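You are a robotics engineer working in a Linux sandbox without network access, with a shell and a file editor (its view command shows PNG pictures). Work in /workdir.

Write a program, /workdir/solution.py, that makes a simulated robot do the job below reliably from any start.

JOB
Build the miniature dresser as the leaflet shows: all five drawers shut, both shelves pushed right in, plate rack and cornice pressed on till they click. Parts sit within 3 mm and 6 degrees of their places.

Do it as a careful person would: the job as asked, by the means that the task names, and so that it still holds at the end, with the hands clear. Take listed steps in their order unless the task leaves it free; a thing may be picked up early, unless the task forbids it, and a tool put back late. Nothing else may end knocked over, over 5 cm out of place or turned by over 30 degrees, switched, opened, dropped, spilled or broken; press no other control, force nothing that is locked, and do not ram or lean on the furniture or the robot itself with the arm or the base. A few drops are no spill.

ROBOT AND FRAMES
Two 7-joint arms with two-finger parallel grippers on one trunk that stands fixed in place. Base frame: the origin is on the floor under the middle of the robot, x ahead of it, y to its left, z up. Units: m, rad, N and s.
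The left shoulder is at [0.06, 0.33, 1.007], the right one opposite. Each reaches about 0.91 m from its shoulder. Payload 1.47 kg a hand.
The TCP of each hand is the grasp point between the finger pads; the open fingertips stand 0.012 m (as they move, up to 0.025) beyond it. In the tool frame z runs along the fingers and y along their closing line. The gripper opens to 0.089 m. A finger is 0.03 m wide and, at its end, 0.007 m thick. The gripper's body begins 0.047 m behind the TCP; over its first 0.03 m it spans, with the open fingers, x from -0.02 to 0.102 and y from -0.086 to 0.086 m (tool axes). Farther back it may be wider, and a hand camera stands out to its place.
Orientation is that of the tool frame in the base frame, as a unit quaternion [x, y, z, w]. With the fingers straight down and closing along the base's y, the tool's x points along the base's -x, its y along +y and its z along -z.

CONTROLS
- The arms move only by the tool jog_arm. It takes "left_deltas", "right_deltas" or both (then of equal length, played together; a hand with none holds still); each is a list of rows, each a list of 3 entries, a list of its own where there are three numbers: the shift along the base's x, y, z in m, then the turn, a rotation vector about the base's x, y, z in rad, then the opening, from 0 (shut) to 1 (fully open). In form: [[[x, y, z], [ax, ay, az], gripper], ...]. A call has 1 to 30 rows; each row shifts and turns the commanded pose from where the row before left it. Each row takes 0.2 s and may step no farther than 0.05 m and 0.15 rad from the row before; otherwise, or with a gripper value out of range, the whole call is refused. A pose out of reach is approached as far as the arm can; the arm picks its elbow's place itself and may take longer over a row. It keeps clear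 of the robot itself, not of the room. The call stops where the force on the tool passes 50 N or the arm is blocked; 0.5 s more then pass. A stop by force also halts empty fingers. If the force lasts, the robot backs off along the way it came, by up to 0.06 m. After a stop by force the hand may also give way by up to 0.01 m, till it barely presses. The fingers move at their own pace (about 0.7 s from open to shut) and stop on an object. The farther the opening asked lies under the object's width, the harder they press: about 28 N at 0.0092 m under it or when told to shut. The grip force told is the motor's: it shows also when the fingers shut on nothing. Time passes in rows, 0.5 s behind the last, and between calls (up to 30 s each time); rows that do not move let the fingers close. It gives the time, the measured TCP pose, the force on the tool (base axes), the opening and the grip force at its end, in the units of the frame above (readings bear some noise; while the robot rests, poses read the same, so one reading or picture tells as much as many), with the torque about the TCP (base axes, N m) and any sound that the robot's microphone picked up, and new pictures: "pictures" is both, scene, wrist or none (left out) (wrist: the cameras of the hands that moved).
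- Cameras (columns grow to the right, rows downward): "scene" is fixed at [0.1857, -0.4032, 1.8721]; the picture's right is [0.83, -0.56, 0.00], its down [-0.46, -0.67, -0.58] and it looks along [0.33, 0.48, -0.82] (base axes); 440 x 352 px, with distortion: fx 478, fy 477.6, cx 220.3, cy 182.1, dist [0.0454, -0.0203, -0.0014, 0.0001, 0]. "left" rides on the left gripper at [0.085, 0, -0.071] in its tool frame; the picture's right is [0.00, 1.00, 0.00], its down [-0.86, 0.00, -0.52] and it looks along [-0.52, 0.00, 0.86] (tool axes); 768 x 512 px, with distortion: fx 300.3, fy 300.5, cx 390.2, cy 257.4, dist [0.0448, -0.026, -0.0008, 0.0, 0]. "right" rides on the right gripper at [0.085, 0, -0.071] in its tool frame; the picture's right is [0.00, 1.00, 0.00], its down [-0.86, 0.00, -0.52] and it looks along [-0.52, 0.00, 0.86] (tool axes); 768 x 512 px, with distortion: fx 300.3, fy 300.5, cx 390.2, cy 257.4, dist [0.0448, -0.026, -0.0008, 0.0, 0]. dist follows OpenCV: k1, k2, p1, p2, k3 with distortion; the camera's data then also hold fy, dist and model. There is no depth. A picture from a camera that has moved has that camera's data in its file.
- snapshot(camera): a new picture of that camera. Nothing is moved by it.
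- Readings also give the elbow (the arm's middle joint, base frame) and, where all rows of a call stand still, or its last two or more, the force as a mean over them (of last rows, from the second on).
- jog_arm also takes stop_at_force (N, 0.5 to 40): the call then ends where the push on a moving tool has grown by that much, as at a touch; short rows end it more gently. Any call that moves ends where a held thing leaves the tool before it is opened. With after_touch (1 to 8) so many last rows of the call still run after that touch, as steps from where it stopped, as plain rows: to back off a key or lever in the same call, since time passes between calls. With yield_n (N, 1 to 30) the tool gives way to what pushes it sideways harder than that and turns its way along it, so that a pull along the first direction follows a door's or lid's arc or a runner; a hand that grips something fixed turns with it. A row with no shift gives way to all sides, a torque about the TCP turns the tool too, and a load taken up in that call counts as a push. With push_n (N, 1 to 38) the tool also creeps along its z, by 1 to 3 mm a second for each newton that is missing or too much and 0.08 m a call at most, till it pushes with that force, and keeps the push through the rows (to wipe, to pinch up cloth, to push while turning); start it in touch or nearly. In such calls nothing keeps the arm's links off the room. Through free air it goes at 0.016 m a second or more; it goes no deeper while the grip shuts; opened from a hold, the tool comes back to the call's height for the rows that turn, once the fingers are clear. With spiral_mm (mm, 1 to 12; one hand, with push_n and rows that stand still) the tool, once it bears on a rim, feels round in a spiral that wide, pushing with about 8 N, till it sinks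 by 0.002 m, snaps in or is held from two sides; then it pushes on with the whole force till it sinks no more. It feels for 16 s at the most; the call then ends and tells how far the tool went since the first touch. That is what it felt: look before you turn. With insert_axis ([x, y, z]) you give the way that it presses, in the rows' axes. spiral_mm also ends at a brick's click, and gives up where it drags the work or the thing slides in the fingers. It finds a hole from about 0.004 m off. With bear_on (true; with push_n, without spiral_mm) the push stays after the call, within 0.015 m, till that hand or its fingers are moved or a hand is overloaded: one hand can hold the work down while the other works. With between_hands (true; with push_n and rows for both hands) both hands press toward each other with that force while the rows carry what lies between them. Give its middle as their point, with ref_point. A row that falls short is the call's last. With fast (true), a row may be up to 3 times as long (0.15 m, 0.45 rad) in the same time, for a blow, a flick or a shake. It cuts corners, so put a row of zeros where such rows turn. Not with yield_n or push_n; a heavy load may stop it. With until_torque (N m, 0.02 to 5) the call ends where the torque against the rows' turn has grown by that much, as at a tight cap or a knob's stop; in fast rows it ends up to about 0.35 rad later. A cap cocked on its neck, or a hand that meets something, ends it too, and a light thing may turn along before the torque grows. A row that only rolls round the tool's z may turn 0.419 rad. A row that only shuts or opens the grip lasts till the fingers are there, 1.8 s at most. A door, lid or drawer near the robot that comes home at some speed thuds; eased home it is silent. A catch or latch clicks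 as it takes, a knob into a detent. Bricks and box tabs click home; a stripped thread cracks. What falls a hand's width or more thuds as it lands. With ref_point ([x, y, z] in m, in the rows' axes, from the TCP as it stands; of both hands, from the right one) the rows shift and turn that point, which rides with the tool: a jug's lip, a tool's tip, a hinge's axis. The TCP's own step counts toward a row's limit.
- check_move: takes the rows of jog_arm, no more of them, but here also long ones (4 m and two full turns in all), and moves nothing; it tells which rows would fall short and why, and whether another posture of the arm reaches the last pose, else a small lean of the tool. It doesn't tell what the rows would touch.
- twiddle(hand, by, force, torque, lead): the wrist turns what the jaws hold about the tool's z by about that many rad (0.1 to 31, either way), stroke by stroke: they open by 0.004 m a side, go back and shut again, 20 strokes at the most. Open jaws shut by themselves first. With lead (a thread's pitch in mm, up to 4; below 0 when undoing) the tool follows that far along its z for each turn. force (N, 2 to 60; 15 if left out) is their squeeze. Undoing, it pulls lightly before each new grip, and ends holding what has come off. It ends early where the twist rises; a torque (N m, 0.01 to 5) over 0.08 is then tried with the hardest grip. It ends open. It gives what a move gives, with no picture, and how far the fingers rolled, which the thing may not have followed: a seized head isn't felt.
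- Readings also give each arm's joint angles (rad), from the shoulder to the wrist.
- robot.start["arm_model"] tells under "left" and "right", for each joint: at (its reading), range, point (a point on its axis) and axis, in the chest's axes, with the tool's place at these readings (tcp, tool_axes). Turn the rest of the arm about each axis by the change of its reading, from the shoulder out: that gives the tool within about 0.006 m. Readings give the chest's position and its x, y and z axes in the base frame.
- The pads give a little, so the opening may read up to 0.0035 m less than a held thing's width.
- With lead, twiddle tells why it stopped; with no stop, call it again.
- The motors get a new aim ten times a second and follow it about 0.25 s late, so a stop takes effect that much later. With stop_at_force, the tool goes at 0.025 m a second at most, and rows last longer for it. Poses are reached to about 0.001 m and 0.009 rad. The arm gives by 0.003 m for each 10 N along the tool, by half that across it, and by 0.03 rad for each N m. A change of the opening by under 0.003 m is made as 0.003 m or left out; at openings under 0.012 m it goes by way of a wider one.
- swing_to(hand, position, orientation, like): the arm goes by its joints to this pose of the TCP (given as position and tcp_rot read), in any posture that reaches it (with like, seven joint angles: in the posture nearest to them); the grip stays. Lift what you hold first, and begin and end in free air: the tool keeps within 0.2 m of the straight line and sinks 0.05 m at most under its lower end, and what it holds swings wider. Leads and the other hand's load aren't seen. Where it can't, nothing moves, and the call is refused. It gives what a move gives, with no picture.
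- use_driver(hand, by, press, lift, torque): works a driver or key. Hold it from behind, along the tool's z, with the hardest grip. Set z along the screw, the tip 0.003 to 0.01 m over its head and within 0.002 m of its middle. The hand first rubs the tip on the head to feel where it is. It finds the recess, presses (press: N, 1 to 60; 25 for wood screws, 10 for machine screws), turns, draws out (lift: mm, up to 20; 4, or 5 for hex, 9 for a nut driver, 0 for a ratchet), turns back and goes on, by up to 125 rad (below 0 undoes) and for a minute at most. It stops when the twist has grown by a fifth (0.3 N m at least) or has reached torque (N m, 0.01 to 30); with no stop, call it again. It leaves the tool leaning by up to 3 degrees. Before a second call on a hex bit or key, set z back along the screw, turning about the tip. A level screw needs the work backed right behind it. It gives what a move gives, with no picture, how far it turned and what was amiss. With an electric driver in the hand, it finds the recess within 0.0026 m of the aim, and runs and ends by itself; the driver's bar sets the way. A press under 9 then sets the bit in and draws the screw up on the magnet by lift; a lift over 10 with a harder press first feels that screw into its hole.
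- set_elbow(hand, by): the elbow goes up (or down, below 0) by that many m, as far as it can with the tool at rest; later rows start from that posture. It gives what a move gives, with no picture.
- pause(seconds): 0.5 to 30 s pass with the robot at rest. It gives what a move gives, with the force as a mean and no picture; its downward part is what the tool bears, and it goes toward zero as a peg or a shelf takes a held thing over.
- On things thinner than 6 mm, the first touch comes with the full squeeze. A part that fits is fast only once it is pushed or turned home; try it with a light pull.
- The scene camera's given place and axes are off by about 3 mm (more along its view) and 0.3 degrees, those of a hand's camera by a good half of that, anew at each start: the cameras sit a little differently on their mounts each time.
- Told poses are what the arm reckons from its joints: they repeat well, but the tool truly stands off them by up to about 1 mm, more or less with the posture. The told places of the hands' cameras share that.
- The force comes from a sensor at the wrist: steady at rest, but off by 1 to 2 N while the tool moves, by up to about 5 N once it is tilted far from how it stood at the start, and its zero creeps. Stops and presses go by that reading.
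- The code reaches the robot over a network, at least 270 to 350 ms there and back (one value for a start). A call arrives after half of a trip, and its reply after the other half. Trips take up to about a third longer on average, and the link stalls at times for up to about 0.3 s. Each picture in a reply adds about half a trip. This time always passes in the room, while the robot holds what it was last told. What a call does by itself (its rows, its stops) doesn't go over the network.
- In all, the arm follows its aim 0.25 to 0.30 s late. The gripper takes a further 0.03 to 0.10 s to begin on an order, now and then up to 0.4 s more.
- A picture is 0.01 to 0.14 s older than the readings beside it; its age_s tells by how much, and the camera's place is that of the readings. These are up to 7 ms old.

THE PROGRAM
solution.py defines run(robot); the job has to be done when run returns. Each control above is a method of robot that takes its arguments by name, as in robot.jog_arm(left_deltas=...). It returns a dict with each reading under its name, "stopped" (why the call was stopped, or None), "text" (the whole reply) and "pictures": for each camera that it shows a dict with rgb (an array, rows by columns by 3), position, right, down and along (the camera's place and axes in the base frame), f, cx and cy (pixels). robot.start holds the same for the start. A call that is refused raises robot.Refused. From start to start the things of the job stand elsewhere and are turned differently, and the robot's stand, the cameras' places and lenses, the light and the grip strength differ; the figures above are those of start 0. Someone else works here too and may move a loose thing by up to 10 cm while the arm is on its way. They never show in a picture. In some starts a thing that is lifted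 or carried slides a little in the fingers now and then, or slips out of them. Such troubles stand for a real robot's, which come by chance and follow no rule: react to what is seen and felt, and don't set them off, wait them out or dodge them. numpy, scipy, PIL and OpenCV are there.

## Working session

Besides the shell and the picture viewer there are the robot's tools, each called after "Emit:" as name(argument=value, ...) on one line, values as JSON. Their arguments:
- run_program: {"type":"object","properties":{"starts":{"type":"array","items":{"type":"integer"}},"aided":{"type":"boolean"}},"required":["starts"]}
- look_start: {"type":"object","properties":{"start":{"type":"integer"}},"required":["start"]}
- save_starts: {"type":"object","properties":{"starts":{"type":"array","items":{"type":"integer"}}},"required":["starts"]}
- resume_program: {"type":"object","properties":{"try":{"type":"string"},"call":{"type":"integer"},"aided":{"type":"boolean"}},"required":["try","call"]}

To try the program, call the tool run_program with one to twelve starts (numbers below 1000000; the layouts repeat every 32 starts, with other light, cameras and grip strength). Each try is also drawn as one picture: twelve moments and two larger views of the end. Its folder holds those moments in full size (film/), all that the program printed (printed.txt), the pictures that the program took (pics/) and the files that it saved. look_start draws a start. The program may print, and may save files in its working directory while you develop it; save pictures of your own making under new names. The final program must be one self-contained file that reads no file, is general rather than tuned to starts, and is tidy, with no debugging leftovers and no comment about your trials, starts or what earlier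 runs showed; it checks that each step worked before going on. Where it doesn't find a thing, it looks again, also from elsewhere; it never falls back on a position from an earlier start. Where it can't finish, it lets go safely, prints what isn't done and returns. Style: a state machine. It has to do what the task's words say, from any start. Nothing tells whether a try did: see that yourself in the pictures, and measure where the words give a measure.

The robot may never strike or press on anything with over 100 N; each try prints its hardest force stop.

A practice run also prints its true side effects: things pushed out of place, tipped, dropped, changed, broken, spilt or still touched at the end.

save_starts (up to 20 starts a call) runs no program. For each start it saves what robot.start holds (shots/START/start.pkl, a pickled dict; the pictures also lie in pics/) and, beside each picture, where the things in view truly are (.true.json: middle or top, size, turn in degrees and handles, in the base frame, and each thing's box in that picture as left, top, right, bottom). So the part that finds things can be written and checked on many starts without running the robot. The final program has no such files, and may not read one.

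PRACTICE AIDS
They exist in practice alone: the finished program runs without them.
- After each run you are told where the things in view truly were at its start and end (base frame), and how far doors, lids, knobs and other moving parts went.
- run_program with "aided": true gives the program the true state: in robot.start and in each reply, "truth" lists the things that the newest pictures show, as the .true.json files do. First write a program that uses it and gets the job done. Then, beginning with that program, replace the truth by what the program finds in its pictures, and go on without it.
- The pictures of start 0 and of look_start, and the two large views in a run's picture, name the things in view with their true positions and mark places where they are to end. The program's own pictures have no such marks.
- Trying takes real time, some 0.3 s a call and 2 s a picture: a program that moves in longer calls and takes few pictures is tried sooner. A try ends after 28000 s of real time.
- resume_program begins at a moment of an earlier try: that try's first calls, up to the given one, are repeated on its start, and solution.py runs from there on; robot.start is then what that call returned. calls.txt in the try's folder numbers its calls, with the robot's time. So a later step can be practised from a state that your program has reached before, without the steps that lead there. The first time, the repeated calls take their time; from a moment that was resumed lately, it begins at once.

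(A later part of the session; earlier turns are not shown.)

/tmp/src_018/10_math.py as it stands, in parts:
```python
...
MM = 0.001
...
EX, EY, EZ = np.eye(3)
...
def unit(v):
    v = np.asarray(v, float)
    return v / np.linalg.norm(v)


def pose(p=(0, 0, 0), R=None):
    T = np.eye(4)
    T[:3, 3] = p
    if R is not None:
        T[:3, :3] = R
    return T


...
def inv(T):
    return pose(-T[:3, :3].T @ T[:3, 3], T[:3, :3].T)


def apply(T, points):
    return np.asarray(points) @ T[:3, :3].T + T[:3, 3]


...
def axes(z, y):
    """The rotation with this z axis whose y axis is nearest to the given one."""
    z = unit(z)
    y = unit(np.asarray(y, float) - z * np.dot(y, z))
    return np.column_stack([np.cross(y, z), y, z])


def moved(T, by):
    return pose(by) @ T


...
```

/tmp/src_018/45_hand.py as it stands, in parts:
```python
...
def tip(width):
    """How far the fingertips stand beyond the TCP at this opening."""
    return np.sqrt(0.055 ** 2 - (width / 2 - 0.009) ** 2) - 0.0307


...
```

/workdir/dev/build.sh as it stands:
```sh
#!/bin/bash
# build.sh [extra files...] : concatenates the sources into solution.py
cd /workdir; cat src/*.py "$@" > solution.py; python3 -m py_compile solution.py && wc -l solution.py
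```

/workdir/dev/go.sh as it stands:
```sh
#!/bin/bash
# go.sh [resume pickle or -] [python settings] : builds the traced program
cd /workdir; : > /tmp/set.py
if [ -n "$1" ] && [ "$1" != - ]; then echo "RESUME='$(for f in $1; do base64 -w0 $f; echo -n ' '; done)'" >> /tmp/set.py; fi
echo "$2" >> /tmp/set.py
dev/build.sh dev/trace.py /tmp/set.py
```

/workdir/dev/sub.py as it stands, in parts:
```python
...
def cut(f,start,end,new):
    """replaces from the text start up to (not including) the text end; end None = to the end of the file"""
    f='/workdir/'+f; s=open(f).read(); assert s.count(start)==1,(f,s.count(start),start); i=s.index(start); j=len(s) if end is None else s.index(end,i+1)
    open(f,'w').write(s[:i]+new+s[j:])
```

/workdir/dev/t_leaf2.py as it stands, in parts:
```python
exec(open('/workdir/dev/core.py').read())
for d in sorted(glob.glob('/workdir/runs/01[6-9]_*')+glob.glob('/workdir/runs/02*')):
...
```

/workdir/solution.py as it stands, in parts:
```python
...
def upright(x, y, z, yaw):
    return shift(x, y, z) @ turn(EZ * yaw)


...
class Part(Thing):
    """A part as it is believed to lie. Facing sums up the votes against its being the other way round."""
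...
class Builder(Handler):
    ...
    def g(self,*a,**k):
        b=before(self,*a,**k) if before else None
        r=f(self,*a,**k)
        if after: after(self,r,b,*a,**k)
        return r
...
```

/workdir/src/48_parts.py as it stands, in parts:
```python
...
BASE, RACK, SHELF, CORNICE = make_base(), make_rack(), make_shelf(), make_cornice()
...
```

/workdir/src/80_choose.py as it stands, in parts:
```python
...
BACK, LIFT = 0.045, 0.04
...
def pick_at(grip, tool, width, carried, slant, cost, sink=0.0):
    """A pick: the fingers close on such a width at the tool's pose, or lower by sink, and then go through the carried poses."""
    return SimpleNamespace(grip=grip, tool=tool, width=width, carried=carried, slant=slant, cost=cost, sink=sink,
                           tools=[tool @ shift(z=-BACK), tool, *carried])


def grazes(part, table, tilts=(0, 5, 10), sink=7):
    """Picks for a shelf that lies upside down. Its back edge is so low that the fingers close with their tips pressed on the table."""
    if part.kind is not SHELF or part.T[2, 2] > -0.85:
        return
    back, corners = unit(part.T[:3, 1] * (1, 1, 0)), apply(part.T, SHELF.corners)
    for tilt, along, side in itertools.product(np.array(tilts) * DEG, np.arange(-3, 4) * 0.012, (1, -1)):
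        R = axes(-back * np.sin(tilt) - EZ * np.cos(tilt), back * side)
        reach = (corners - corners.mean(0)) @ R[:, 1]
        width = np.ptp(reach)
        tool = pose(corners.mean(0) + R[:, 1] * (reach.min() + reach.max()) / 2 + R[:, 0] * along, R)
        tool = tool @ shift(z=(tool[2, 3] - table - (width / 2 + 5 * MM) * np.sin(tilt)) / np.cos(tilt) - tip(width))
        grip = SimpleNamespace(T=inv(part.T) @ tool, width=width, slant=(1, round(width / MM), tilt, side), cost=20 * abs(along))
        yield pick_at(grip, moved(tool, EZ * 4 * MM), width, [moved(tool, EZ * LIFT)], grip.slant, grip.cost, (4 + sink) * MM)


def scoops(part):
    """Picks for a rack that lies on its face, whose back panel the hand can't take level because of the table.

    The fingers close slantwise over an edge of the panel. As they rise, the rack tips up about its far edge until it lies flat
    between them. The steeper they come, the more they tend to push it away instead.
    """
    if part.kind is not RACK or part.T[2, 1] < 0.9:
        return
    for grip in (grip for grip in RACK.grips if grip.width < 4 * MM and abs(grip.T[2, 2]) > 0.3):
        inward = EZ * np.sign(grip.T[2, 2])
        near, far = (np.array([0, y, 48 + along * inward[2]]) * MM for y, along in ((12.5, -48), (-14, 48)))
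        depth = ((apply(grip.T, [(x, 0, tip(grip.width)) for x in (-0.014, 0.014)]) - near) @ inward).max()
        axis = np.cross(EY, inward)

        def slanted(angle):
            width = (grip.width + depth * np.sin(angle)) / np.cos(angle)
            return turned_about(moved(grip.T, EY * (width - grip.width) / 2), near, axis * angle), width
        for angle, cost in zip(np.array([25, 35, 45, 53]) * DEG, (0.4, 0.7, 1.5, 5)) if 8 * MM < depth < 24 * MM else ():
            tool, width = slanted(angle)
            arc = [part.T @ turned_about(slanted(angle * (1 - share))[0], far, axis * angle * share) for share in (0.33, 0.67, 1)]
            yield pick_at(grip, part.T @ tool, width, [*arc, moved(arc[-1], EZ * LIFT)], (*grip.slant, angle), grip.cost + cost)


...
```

```bash
cd /workdir; cat > /tmp/e.py <<'EOF'
import sys; sys.path.insert(0,'/workdir/dev')
from sub import *
cut('src/80_choose.py','def grazes(','def scoops(','''def grazes(part, table):
    """Picks for a shelf that lies upside down. Its back edge is so low that the fingers close with their tips pressed on the table."""
    if part.kind is not SHELF or part.T[2, 2] > -0.85:
        return
    corners = apply(part.T, SHELF.corners)
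    for along, side in itertools.product(np.arange(-3, 4) * 0.012, (1, -1)):
        R = axes(-EZ, unit(part.T[:3, 1] * (1, 1, 0)) * side)
        reach = corners @ R[:, 1]
        width = np.ptp(reach)
        spot = corners.mean(0) + R[:, 1] * (reach.min() + width / 2 - reach.mean()) + R[:, 0] * along
        tool = pose((*spot[:2], table + tip(width)), R)
        grip = SimpleNamespace(T=inv(part.T) @ tool, width=width, slant=(1, round(width / MM), 0.0, side), cost=20 * abs(along))
        yield pick_at(grip, moved(tool, EZ * 4 * MM), width, [moved(tool, EZ * LIFT)], grip.slant, grip.cost, 6.5 * MM)


''')
EOF
python3 /tmp/e.py; cat src/70_work.py src/75_see.py
```

```text
# ---------------------------------------------------------------- moving about

class Part(Thing):
    """A part as it is believed to lie. Facing sums up the votes against its being the other way round."""

    def __init__(self, kind, T):
        super().__init__(kind.shape, T)
        self.kind = self.plain = kind
        self.facing, self.looks, self.pinched, self.tries = 0.0, 0, 0.0, 0
        self.failed_grips, self.old_places = [], []
        self.twin = turned_about(np.eye(4), kind.middle, np.eye(3)[np.abs(T[2, :3]).argmax()] * np.pi)


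class Mover:
    """Knows where things are and moves the hands among them."""

    def __init__(self, robot):
        self.rig = Rig(robot)
        self.hands = self.rig.hands
        self.parts, self.parking, self.gone = [], {}, []
        self.bench = self.leaflet = None
        self.fixtures = self.room = self.unknown = Blocks()

    def furnish(self, bench, leaflet):
        self.bench, self.leaflet = Part(BENCH, bench), Part(LEAFLET, leaflet)
        self.fixtures = (HOLDERS + SURROUNDINGS).at(bench) + LEAFLET.blocks.at(leaflet)
        self.room = STAND + BENCH.blocks.at(bench) + self.fixtures
        for hand, side in zip(self.hands, (1, -1)):
            if hand not in self.parking:
                planner = Planner(hand, self.room, OPEN)
                spots = [pose((0.36, y * side, 1.12), axes(-EZ, level(yaw * DEG))) for y in (0.3, 0.25) for yaw in range(0, 360, 45)]
                self.parking[hand] = min(filter(None, (planner.best([T]) for T in spots)), key=lambda way: way.cost).first

    def holder(self, part):
        return next((hand for hand in self.hands if hand.name == part.hand), None)

    def load(self, hand):
        return next((part for part in self.parts if part.hand == hand.name), None)

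    def where(self, part):
        return self.holder(part).T @ part.T if part.hand else part.T

    def lose(self, part):
        """Forgets a part, but keeps in mind where to look for it first."""
        self.gone.append(apply(self.where(part), part.shape.centre))
        self.parts.remove(part)

    def blocks_of(self, skip=()):
        return sum((part.kind.blocks.at(self.where(part)) for part in self.parts if part not in skip), Blocks())

    def planner(self, hand, width=None, skip=(), mate=None, loaded=True):
        """A planner for this hand. The other arm counts as the given blocks, else as parked unless it holds something."""
        other, load = self.rig.other(hand), self.load(hand)
        if mate is None:
            mate = other.blocks() if self.load(other) not in (None, *skip) else other.blocks(self.parking[other], OPEN)
        obstacles = self.room + self.unknown + self.blocks_of([load, *skip]) + mate
        return Planner(hand, obstacles, hand.width if width is None else width, load if loaded else None)

    def over_table(self, points, inset):
        spot = apply(inv(self.bench.T), points)
        return ((spot > BENCH.shape.low + inset) & (spot < BENCH.shape.high - inset))[..., :2].all(-1)

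    def check(self, hand, stopped=None):
        """Raises a trouble if the hand has lost its load or was stopped."""
        load = self.load(hand)
        if load and hand.width < max(0.35 * load.pinched, load.pinched - 12 * MM):
            self.lose(load)
            raise Trouble(f"the {load.kind.name} has slipped out of the {hand.name} hand")
        if stopped:
            raise Trouble(f"the {hand.name} arm was stopped ({stopped[:100]})")

    def jog(self, hand, poses, pace=0.015, **options):
        """Moves a tool through poses. An empty hand that is stopped only because it comes off something goes on."""
        stopped = self.rig.jog(hand, poses, pace, **options)
        if stopped and "left the tool" in stopped and not self.load(hand):
            stopped = self.rig.jog(hand, poses[-1:], pace, **options)
        self.check(hand, stopped)

    def touch(self, hand, T, force, pace=0.002):
        """Moves slowly toward a pose until the force has grown by so much. Tells whether it has."""
        stopped = self.rig.jog(hand, [T], pace, stop_at_force=force)
        self.check(hand)
        return bool(stopped)

    def make_way(self, hand, way):
        """Parks the other arm if it is empty and too near a way of this one."""
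        mate = self.rig.other(hand)
        beside = Planner(hand, mate.blocks(), hand.width, self.load(hand))
        ahead = np.linspace(way.first, way.last, 4)
        if min(beside.arm_gap(ahead).min() + 0.01, beside.hand_gap(hand.arm.frames(ahead)[3]).min()) < 0.015:
            self.park(mate)

    def park(self, hand):
        if not self.load(hand) and joint_distance(hand.q, self.parking[hand]) > 0.3:
            planner = self.planner(hand, mate=self.rig.other(hand).blocks())
            self.swing_along(hand, planner.route(self.parking[hand]), self.parking[hand])

    def swing_along(self, hand, route, goal, T=None):
        """Swings an arm through postures to a goal. A posture that it doesn't get to is shunned for a while."""
        q = goal
        try:
            if route is None:
                raise Blocked(f"the {hand.name} arm has no free way")
            for q in route:
                self.check(hand, self.rig.swing(hand, q, T if q is route[-1] else None))
        except Blocked:
            hand.shunned.append(q)
            raise

    def glide(self, hand, tools):
        """Takes the hand to the first of the tool poses in straight moves, as low as it can. Tells whether it did."""
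        planner = self.planner(hand, mate=self.rig.other(hand).blocks())
        start, end = hand.T, tools[0]
        margin = min(0.012, planner.hand_gap([start, end]).min() - 1 * MM)
        other_way = turn(EZ * np.pi) if np.abs(rotvec(end @ inv(start))[2]) > 1.5 else None
        for rise, detour in itertools.product((0.0, 0.025, 0.05, 0.09, 0.14), (False, True)):
            if detour and other_way is None:
                continue
            top = max(start[2, 3], end[2, 3]) + rise
            A, B = (moved(T, EZ * (top - T[2, 3])) for T in (start, end))
            half = blend(A, B, 0.5)
            path = [A, pose(half[:3, 3], (other_way @ half)[:3, :3]) if detour else half, B, end]
            if planner.hand_gap(between([start, *path], 0.008, 0.06)).min() > margin and planner.follows([start, *path, *tools], 1.5):
                self.jog(hand, path, 0.025)
                return planner.follows([hand.T, *tools])
        return False

    def travel(self, hand, way):
        """Brings the hand to where a way begins. What it holds stays low and over the table if it can."""
        mate, load = self.rig.other(hand), self.load(hand)
        self.make_way(hand, way)
        if (load or joint_distance(hand.q, way.first) < 0.35) and self.glide(hand, way.tools):
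            return

        def kept_safe(tools):
            spot = placed(tools, apply(load.T, [load.shape.centre]))[:, 0]
            return self.over_table(spot, 0.03) & (spot[:, 2] < TABLE_TOP + 0.3)
        route = self.planner(hand, mate=mate.blocks()).route(way.first, load and kept_safe)
        if route is None:
            self.park(mate)
            planner = self.planner(hand, mate=mate.blocks())
            route = (load and planner.route(way.first, kept_safe)) or planner.route(way.first)
        self.swing_along(hand, route, way.first, way.tools[0])

    def begin(self, hand, way, opening):
        """Brings an empty hand to where a way begins, and opens it so far."""
        if opening < hand.asked - 0.5 * MM:
            self.rig.grip(hand, opening)
        self.travel(hand, way)
        if opening > hand.asked + 0.5 * MM:
            self.rig.grip(hand, opening)

    def arrive(self, choose):
        """Begins the option that choose gives, choosing anew if the arm is blocked. Gives that option, or None."""
        for _ in range(3):
            option = choose()
            with contextlib.suppress(Blocked):
                if option:
                    self.begin(option.hand, option.way, option.opening)
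                return option
        return None

    def vantage(self, hand, points, sights, skip, mate=None, screens=Blocks()):
        """The best option for a look at the points, or None. A sight is a heading, a downward slope, a distance and a cost."""
        planner, middle = self.planner(hand, OPEN, mate=mate), np.mean(points, 0)
        screens = screens + self.blocks_of(skip) + LEAFLET.blocks.at(self.leaflet.T)
        options = []
        for azimuth, slope, distance, cost in sights:
            ray = level(azimuth) * np.cos(slope) - EZ * np.sin(slope)
            eye = middle - ray * distance
            hidden = screens.hides(eye, points - 2 * MM * ray).mean()
            for roll in (0, 45, -45, 90, -90, 135, -135, 180):
                camera = pose(eye, axes(ray, level(azimuth) + EZ)) @ turn(EZ * roll * DEG) @ turn(-EX * 6 * DEG)
                options.append((cost + 8 * hidden + abs(roll) / 200, camera @ inv(hand.mount)))
        options.sort(key=lambda option: option[0])
        room = planner.hand_gap([T for _, T in options])
        best = None
        for cost, T in [option for option, free in zip(options, room) if free > 0.02][:80]:
            if best and cost + 0.6 > best.cost:
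                break
            way = planner.best([T])
            if way and (not best or cost + 0.4 * way.cost < best.cost):
                best = SimpleNamespace(hand=hand, way=way, opening=OPEN, cost=cost + 0.4 * way.cost)
        return best


# ---------------------------------------------------------------- looking

SEEN, SURE, CERTAIN = 0.72, 0.95, 1.1
DECIDED = 120
# Where a survey looks, on the table from its front left corner, and with which heading in degrees.
SURVEY = [(0.16, -0.13, 25), (0.12, -0.27, -45), (0.14, -0.4, 30), (0.13, -0.57, -45),
          (0.13, -0.5, 55), (0.3, -0.64, 10), (0.14, -0.74, 20)]
WORK_AREA = np.array([(0, -0.98, 0), (0.5, 0, 0)])


def sights(azimuth, slope, distance, leeway=40):
    """Ways to look at something, costing more the further they are from the given one (degrees and m)."""
    return [((azimuth + aside) * DEG, (slope + steeper) * DEG, distance * longer, abs(aside) / 30 + abs(steeper) / 15 + 4 * (longer - 1))
            for aside in range(-leeway, leeway + 1, 20) for steeper in (-10, 0, 10, 20) for longer in (1, 1.15, 1.35)]


def lays(kind):
    """How a part may lie, in stages from the usual to the odd.

    Each comes with a rating that makes the stage needless, and with how many wrong places are worth trying.
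    """
    def tilted(rest, angle, azimuth):
        T = turn(level(azimuth * DEG) * angle * DEG) @ rest
        return moved(T, -EZ * apply(T, kind.corners)[:, 2].min())

    def raised(rests, *heights):
        return [moved(rest, EZ * (TABLE_TOP + height * MM)) for rest in rests for height in heights]
    yield np.inf, 5, raised(kind.rests[:1], *{SHELF: (0, 13), RACK: (0, 6)}.get(kind, (0,)))
    yield SURE, 5, raised(kind.rests[1:], 0, 4)
    yield SEEN + 0.06, 10, raised(kind.rests[:1], 4, 9, 13, 20, 26, 70) + raised(kind.rests[1:], 9, 13, 70)
    for angle in (20, 10, 30):
        yield SEEN + 0.06, 24, raised([tilted(rest, angle, azimuth) for rest in kind.rests for azimuth in range(0, 360, 45)], 2)


def assembled(fitted):
    """The base with the parts of some slots, each so far out."""
    return functools.reduce(lambda kind, slot: kind.joined(slot.kind, slot.out(fitted[slot])), fitted, BASE)


class Observer(Mover):
    """Finds the table and the parts, and keeps track of them.

    Fitted tells for each slot that has its part how far out that is. Done are the slots that have been checked.
    """

    def __init__(self, robot):
        super().__init__(robot)
        self.fitted, self.done, self.ghosts = {}, set(), []

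    @property
    def dresser(self):
        return next((part for part in self.parts if part.plain is BASE), None)

    def fit(self, slot, out):
        """Takes the part of a slot as riding with the base, so far out; with None, as not being there."""
        self.fitted[slot] = out
        if out is None:
            del self.fitted[slot]
        if self.dresser:
            self.dresser.kind = assembled(self.fitted)
            self.dresser.shape = self.dresser.kind.shape

    def lose(self, part):
        if part is self.dresser:
            self.done.clear()
        super().lose(part)

    def missing(self, kind):
        return KIT[kind] - sum(part.plain is kind for part in self.parts) - sum(slot.kind is kind for slot in self.fitted)

    def others(self, part):
        return [other for other in self.parts if other is not part]

    def snap(self, hand):
        view = self.rig.snap(hand)
        found = table_tint(view, self.bench.T)
        hand.tints += [] if found is None else [found]
        view.table = np.median(hand.tints or [(-0.3, 0.06)], 0)
        return view

    def look(self, points, ways, skip=()):
        """A picture of the points by the best placed empty hand, or None if none gets there."""
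        def choose():
            found = (self.vantage(hand, np.array(points), ways, skip) for hand in self.hands if not self.load(hand))
            return min(filter(None, found), key=lambda option: option.cost, default=None)
        option = self.arrive(choose)
        return option and self.snap(option.hand)

    def find_table(self, pictures):
        """Finds the table in one picture of each camera. Tells whether it did."""
        if not all([self.rig.calibrate(hand, pictures[hand.name]) for hand in self.hands]):
            return False
        views = [self.rig.view_of(pictures[hand.name], hand) for hand in self.hands] + [self.rig.view_of(pictures["scene"])]
        relief = Relief(views, (0.55, -0.3), (0.95, 0.1), 0.72, 4 * MM)
        score, T = relief.candidates(BENCH.shape, moved(BENCH.rests[0], EZ * (TABLE_TOP - 0.028)), np.arange(-6, 7) * 0.5 * DEG, 1)[0]
        bench = Thing(BENCH.shape, T)
        refine([bench], views, [spread((5, 5, 1), (0, 0, 0.4))], wobble=2 * MM, reaches=(5, 4, 3, 2))
        if score > 0.4:
            self.furnish(bench.T, bench.T @ LEAFLET_NEAR[0])
        return score > 0.4

    def find_leaflet(self, views):
        """The leaflet's pose. Its printed columns fit too, so it is sought from several places."""
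        trials = [Part(LEAFLET, self.bench.T @ T) for T in LEAFLET_NEAR]
        for trial in trials:
            for reach in (spread((30, 40, 0), (0, 0, 7)), spread((15, 18, 0), (0, 0, 2))):
                search(trial, views, reach, self.parts, 5000)
            refine([trial], views, [spread((5, 5, 0), (0, 0, 1))], self.parts, wobble=1 * MM)
        return max(trials, key=lambda trial: rating(trial, views, self.parts)).T

    def survey(self, aside):
        """Looks over the whole work area, with all headings turned aside by so many degrees."""
        self.unknown = Blocks.of((0, 450, -950, 0, 0, 115 if self.missing(RACK) else 72)).at(self.bench.T)
        self.unknown = sum((LEAFLET.blocks.at(self.bench.T @ T, 0.03) for T in LEAFLET_NEAR[1:3]), self.unknown)
        try:
            views = [self.look(apply(self.bench.T, [(x, y, 0.01)]), sights(azimuth + aside, 60, 0.29)) for x, y, azimuth in SURVEY]
        finally:
            self.unknown = Blocks()
        views = list(filter(None, views))
        if len(views) < 3:
            raise Trouble("the table can't be looked over")
        refine([self.bench], views, [spread((5, 5, 0.5), (0, 0, 0.4))], self.parts, wobble=1 * MM, reaches=(8, 5, 3, 2))
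        self.furnish(self.bench.T, self.find_leaflet(views))
        for view in views:
            self.notice(view)
        self.find(views, *apply(self.bench.T, WORK_AREA))
        self.gone.clear()

    def look_around(self, spot):
        """Looks for missing parts near where one was last."""
        spot = np.append(spot[:2], TABLE_TOP)
        self.unknown = Blocks([(pose(spot), (0.17, 0.17, 0.06), 0.0)])
        try:
            views = list(filter(None, [self.look([spot], sights(azimuth, 60, 0.27)) for azimuth in (40, -40)]))
        finally:
            self.unknown = Blocks()
        if views:
            self.find(views, spot - 0.17, spot + 0.17, 1 + len(views))

    def nearest(self, part, views, count=4):
        points = apply(part.T, part.shape.corners())
        merits = [view.shows(points).mean() ** 2 / np.linalg.norm(view.camera[:3, 3] - points.mean(0)) for view in views]
        return [views[i] for i in np.argsort(merits)[::-1][:count] if merits[i] > 0]

    def clashes(self, part, others, slack=3 * MM):
        """Whether a part would lie in another, in a fixture, in the air, off the table or where a closer look found nothing."""
        inside = apply(part.T, part.kind.balls[0])
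        taken = sum((other.kind.bulk.at(self.where(other)) for other in others), self.fixtures)
        borne = (taken + BENCH.blocks.at(self.bench.T)).distance(apply(part.T, part.shape.points)).min() < slack
        return ((taken.distance(inside).min(1) < -0.5 * MM).mean() > 0.2 or not borne or not self.over_table(inside.mean(0), 0)
                or any(kind is part.plain and near(T, part.T, 4, 6) for kind, T in self.ghosts))

    def find(self, views, low, high, stages=None):
        """Adds the missing parts that the views show between two corners."""
        relief, judged = Relief(views, low, high, 0.09), {kind: [] for kind in KIT}
        kinds = {kind: assembled(self.fitted) if kind is BASE else kind for kind in KIT}
        for stage in list(zip(*(lays(kind) for kind in kinds.values())))[:stages]:
            for plain, (enough, tries, rests) in zip(KIT, stage):
                best = self.best_apart(judged)
                own = [score for score, part in best if part.plain is plain]
                if len(own) < self.missing(plain) or min(own, default=np.inf) < enough:
                    sure = [part for score, part in best if score > SURE or part.shape.half[0] > kinds[plain].shape.half[0]]
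                    judged[plain] += self.judge(relief, plain, kinds[plain], rests, tries, self.parts + sure)
        found = [part for _, part in self.best_apart(judged)]
        self.parts += found
        for part in found:
            close = self.nearest(part, views)
            self.weigh_facing(part, close)
            refine([part], close, [lying(part, 1, 1)], self.others(part), wobble=0.7 * MM)
            self.settle(part)

    def judge(self, relief, plain, kind, rests, tries, known):
        """Fits the likeliest places of a kind of part, and rates each. A drawer's plain sides fit too easily, and count for less."""
        yaws = np.arange(0, 360, 3 if kind.shape.half[0] > 0.04 else 6) * DEG
        places = sorted((item for rest in rests for item in relief.candidates(kind.shape, rest, yaws, 8)), key=lambda item: -item[0])
        parts = (Part(kind, T) for score, T in places if score > 0.35)
        judged = []
        for part in itertools.islice((part for part in parts if not self.clashes(part, known, 7 * MM)), self.missing(plain) + tries):
            part.plain, close = plain, self.nearest(part, relief.views)
            if close:
                search(part, close, lying(part, 3, (5, 5, 3)), known, 600)
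                if kind.shape.half[0] > 0.05:
                    slide(part, close, known)
                pair = [part, part.at(part.T @ part.twin)]
                for one in pair:
                    refine([one], close, [lying(one, (3, 3, 2), (2, 2, 3))], known, wobble=0.7 * MM)
                handicap = 0.14 * (plain in DRAWERS and part.T[2, 2] < 0.7)
                judged.append(max(((rating(one, close, known) - handicap, one) for one in pair), key=lambda item: item[0]))
        return judged

    def best_apart(self, judged):
        """The best rated of the judged parts that can all be there together."""
        chosen = []
        for score, part in sorted(itertools.chain(*judged.values()), key=lambda item: -item[0]):
            wanted = sum(other.plain is part.plain for _, other in chosen) < self.missing(part.plain)
            if score > SEEN and wanted and not self.clashes(part, self.parts + [other for _, other in chosen]):
                chosen.append((score, part))
        return chosen

    def squared(self, part):
        """A part's pose when levelled on the bare table or, if held, squared with the pads; None if it is far from that."""
        if part.hand:
            closing = part.T[:3, np.abs(part.T[1, :3]).argmax()]
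            square = turn(np.cross(closing * np.sign(closing[1]), EY)) @ part.T
            return square if near(square, part.T, 5, 2.5) else None
        rest = max(part.kind.rests, key=lambda rest: rest[2, :3] @ part.T[2, :3])
        square = upright(*apply(part.T, part.shape.centre)[:2], self.bench.T[2, 3], heading((part.T @ inv(rest))[:, 0])) @ rest
        standing = part.plain is BASE and rest is part.kind.rests[0]
        if standing:
            square[:2, 3] = part.T[:2, 3]
        off = np.abs(apply(square, part.kind.corners) - apply(part.T, part.kind.corners))[:, 2].max()
        return square if off < (9 if standing else 3) * MM else None

    def settle(self, part):
        square = self.squared(part)
        part.T = part.T if square is None else square

    def leeway(self, part, mm, degrees):
        """The spreads of a part that may have slid and turned so far on the table or between the pads. The dresser may rock."""
        if self.squared(part) is None:
            return spread(mm, degrees)
        if part.hand:
            return lying(part, (mm, 0.7, mm), (0.15, degrees, 0.15))
        tilt = 0.7 if part.plain is BASE else 0.1
        return lying(part, (mm, mm, 1.0), (tilt, tilt, degrees))

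    def weigh_facing(self, part, views):
        """Counts the views' votes on which way round a part is, and turns it if they tell against it."""
        by_knob = part.kind in DRAWERS and part.twin[1, 1] < 0
        if by_knob or part.facing < 3 * DECIDED:
            votes = knob_votes if by_knob else facing_votes
            part.facing = min(3 * DECIDED, part.facing + sum(votes(part, part.twin, view, self.others(part)) for view in views))
        if part.facing < 0:
            part.T, part.facing = part.T @ part.twin, -part.facing

    def track(self, part, view, may_tilt=True):
        """Fits a known part to a view, searching ever wider as long as that rates clearly better. Tells whether it is there.

        A held part may also have swung round between the pads.
        """
        others, margin = self.others(part), 0.08 if part.hand else 0.03
        best, found, wide = SEEN - 0.05 - margin, None, self.leeway(part, 12, 12)
        stages = [(self.leeway(part, 1.5, 1), 0, 0), (self.leeway(part, 3.5, 3), 1200, 0), (wide, 4000, 0)]
        stages += [(spread(6, 8), 4000, 0)] * may_tilt + [(wide, 4000, swung) for swung in (20, -20, 40, -40, 60, -60) if part.hand]
        for reach, tries, swung in stages:
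            if swung and best > SURE:
                break
            trial = part.at(turned_about(part.T, EZ * 0.01, EY * swung * DEG))
            if tries or part.plain is BASE:
                self.settle(trial)
            if tries:
                search(trial, [view], reach, others, tries)
            if tries and part.plain in (SHELF, CORNICE):
                refine([trial], [view], [reach / 1.5], others, reaches=(3, 2))
                slide(trial, [view], others)
            refine([trial], [view], [reach / 1.5], others)
            score = rating(trial, [view], others)
            if score > best + margin:
                best, found = score, trial.T
            if best > CERTAIN + 0.05 * (not tries):
                break
        part.T = part.T if found is None else found
        return found is not None

    def tie(self, view, part):
        """Moves a view's camera, which may be off by a few mm, so that it shows a part where that is believed.

        Tells whether it then does.
        """
        seen, others = part.at(part.T), self.others(part)
        search(seen, [view], spread(4, 0.3), others, 2000)
        refine([seen], [view], [spread(3, 0.3)], others)
        shown = rating(seen, [view], others) > SEEN
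        if shown:
            view.camera = part.pose_in(view) @ inv(seen.pose_in(view)) @ view.camera
        return shown

    def notice(self, view, skip=()):
        """Forgets the lying parts that a view should show and doesn't."""
        for part in [part for part in self.parts if not part.hand and part not in skip]:
            votes = colour_votes(part, view, self.parts)
            in_sight = len(votes) > 300 and view.shows(apply(part.T, part.shape.corners())).mean() > 0.7
            if in_sight and votes.mean() < -0.45 and support(part, [view], self.parts, 2.0) < 0.35:
                self.lose(part)
```

```bash
cd /workdir; dev/go.sh - "MAX_STEPS=170"; cp solution.py /tmp/solution_traced_023.py; rm -rf /tmp/src_023; cp -r src /tmp/src_023; cat > /tmp/t.py <<'EOF'
import sys; sys.path.insert(0,'/workdir/dev')
from core import *
T=upright(0.6,0.2,0.73,0.3)
for rest in SHELF.rests:
    p=Part(SHELF,T@rest); g=list(grazes(p,0.73))
    print(rest[2,2].round(2),len(g), g and (g[6].tool[:3,3],g[6].width,apply(p.T,SHELF.corners).mean(0)))
EOF
python3 /tmp/t.py
```

```text
2890 solution.py
1.0 0 []
0.0 0 []
-0.94 14 (array([0.6   , 0.2   , 0.7581]), np.float64(0.02660861018944647), array([0.5999, 0.2003, 0.7335]))
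```

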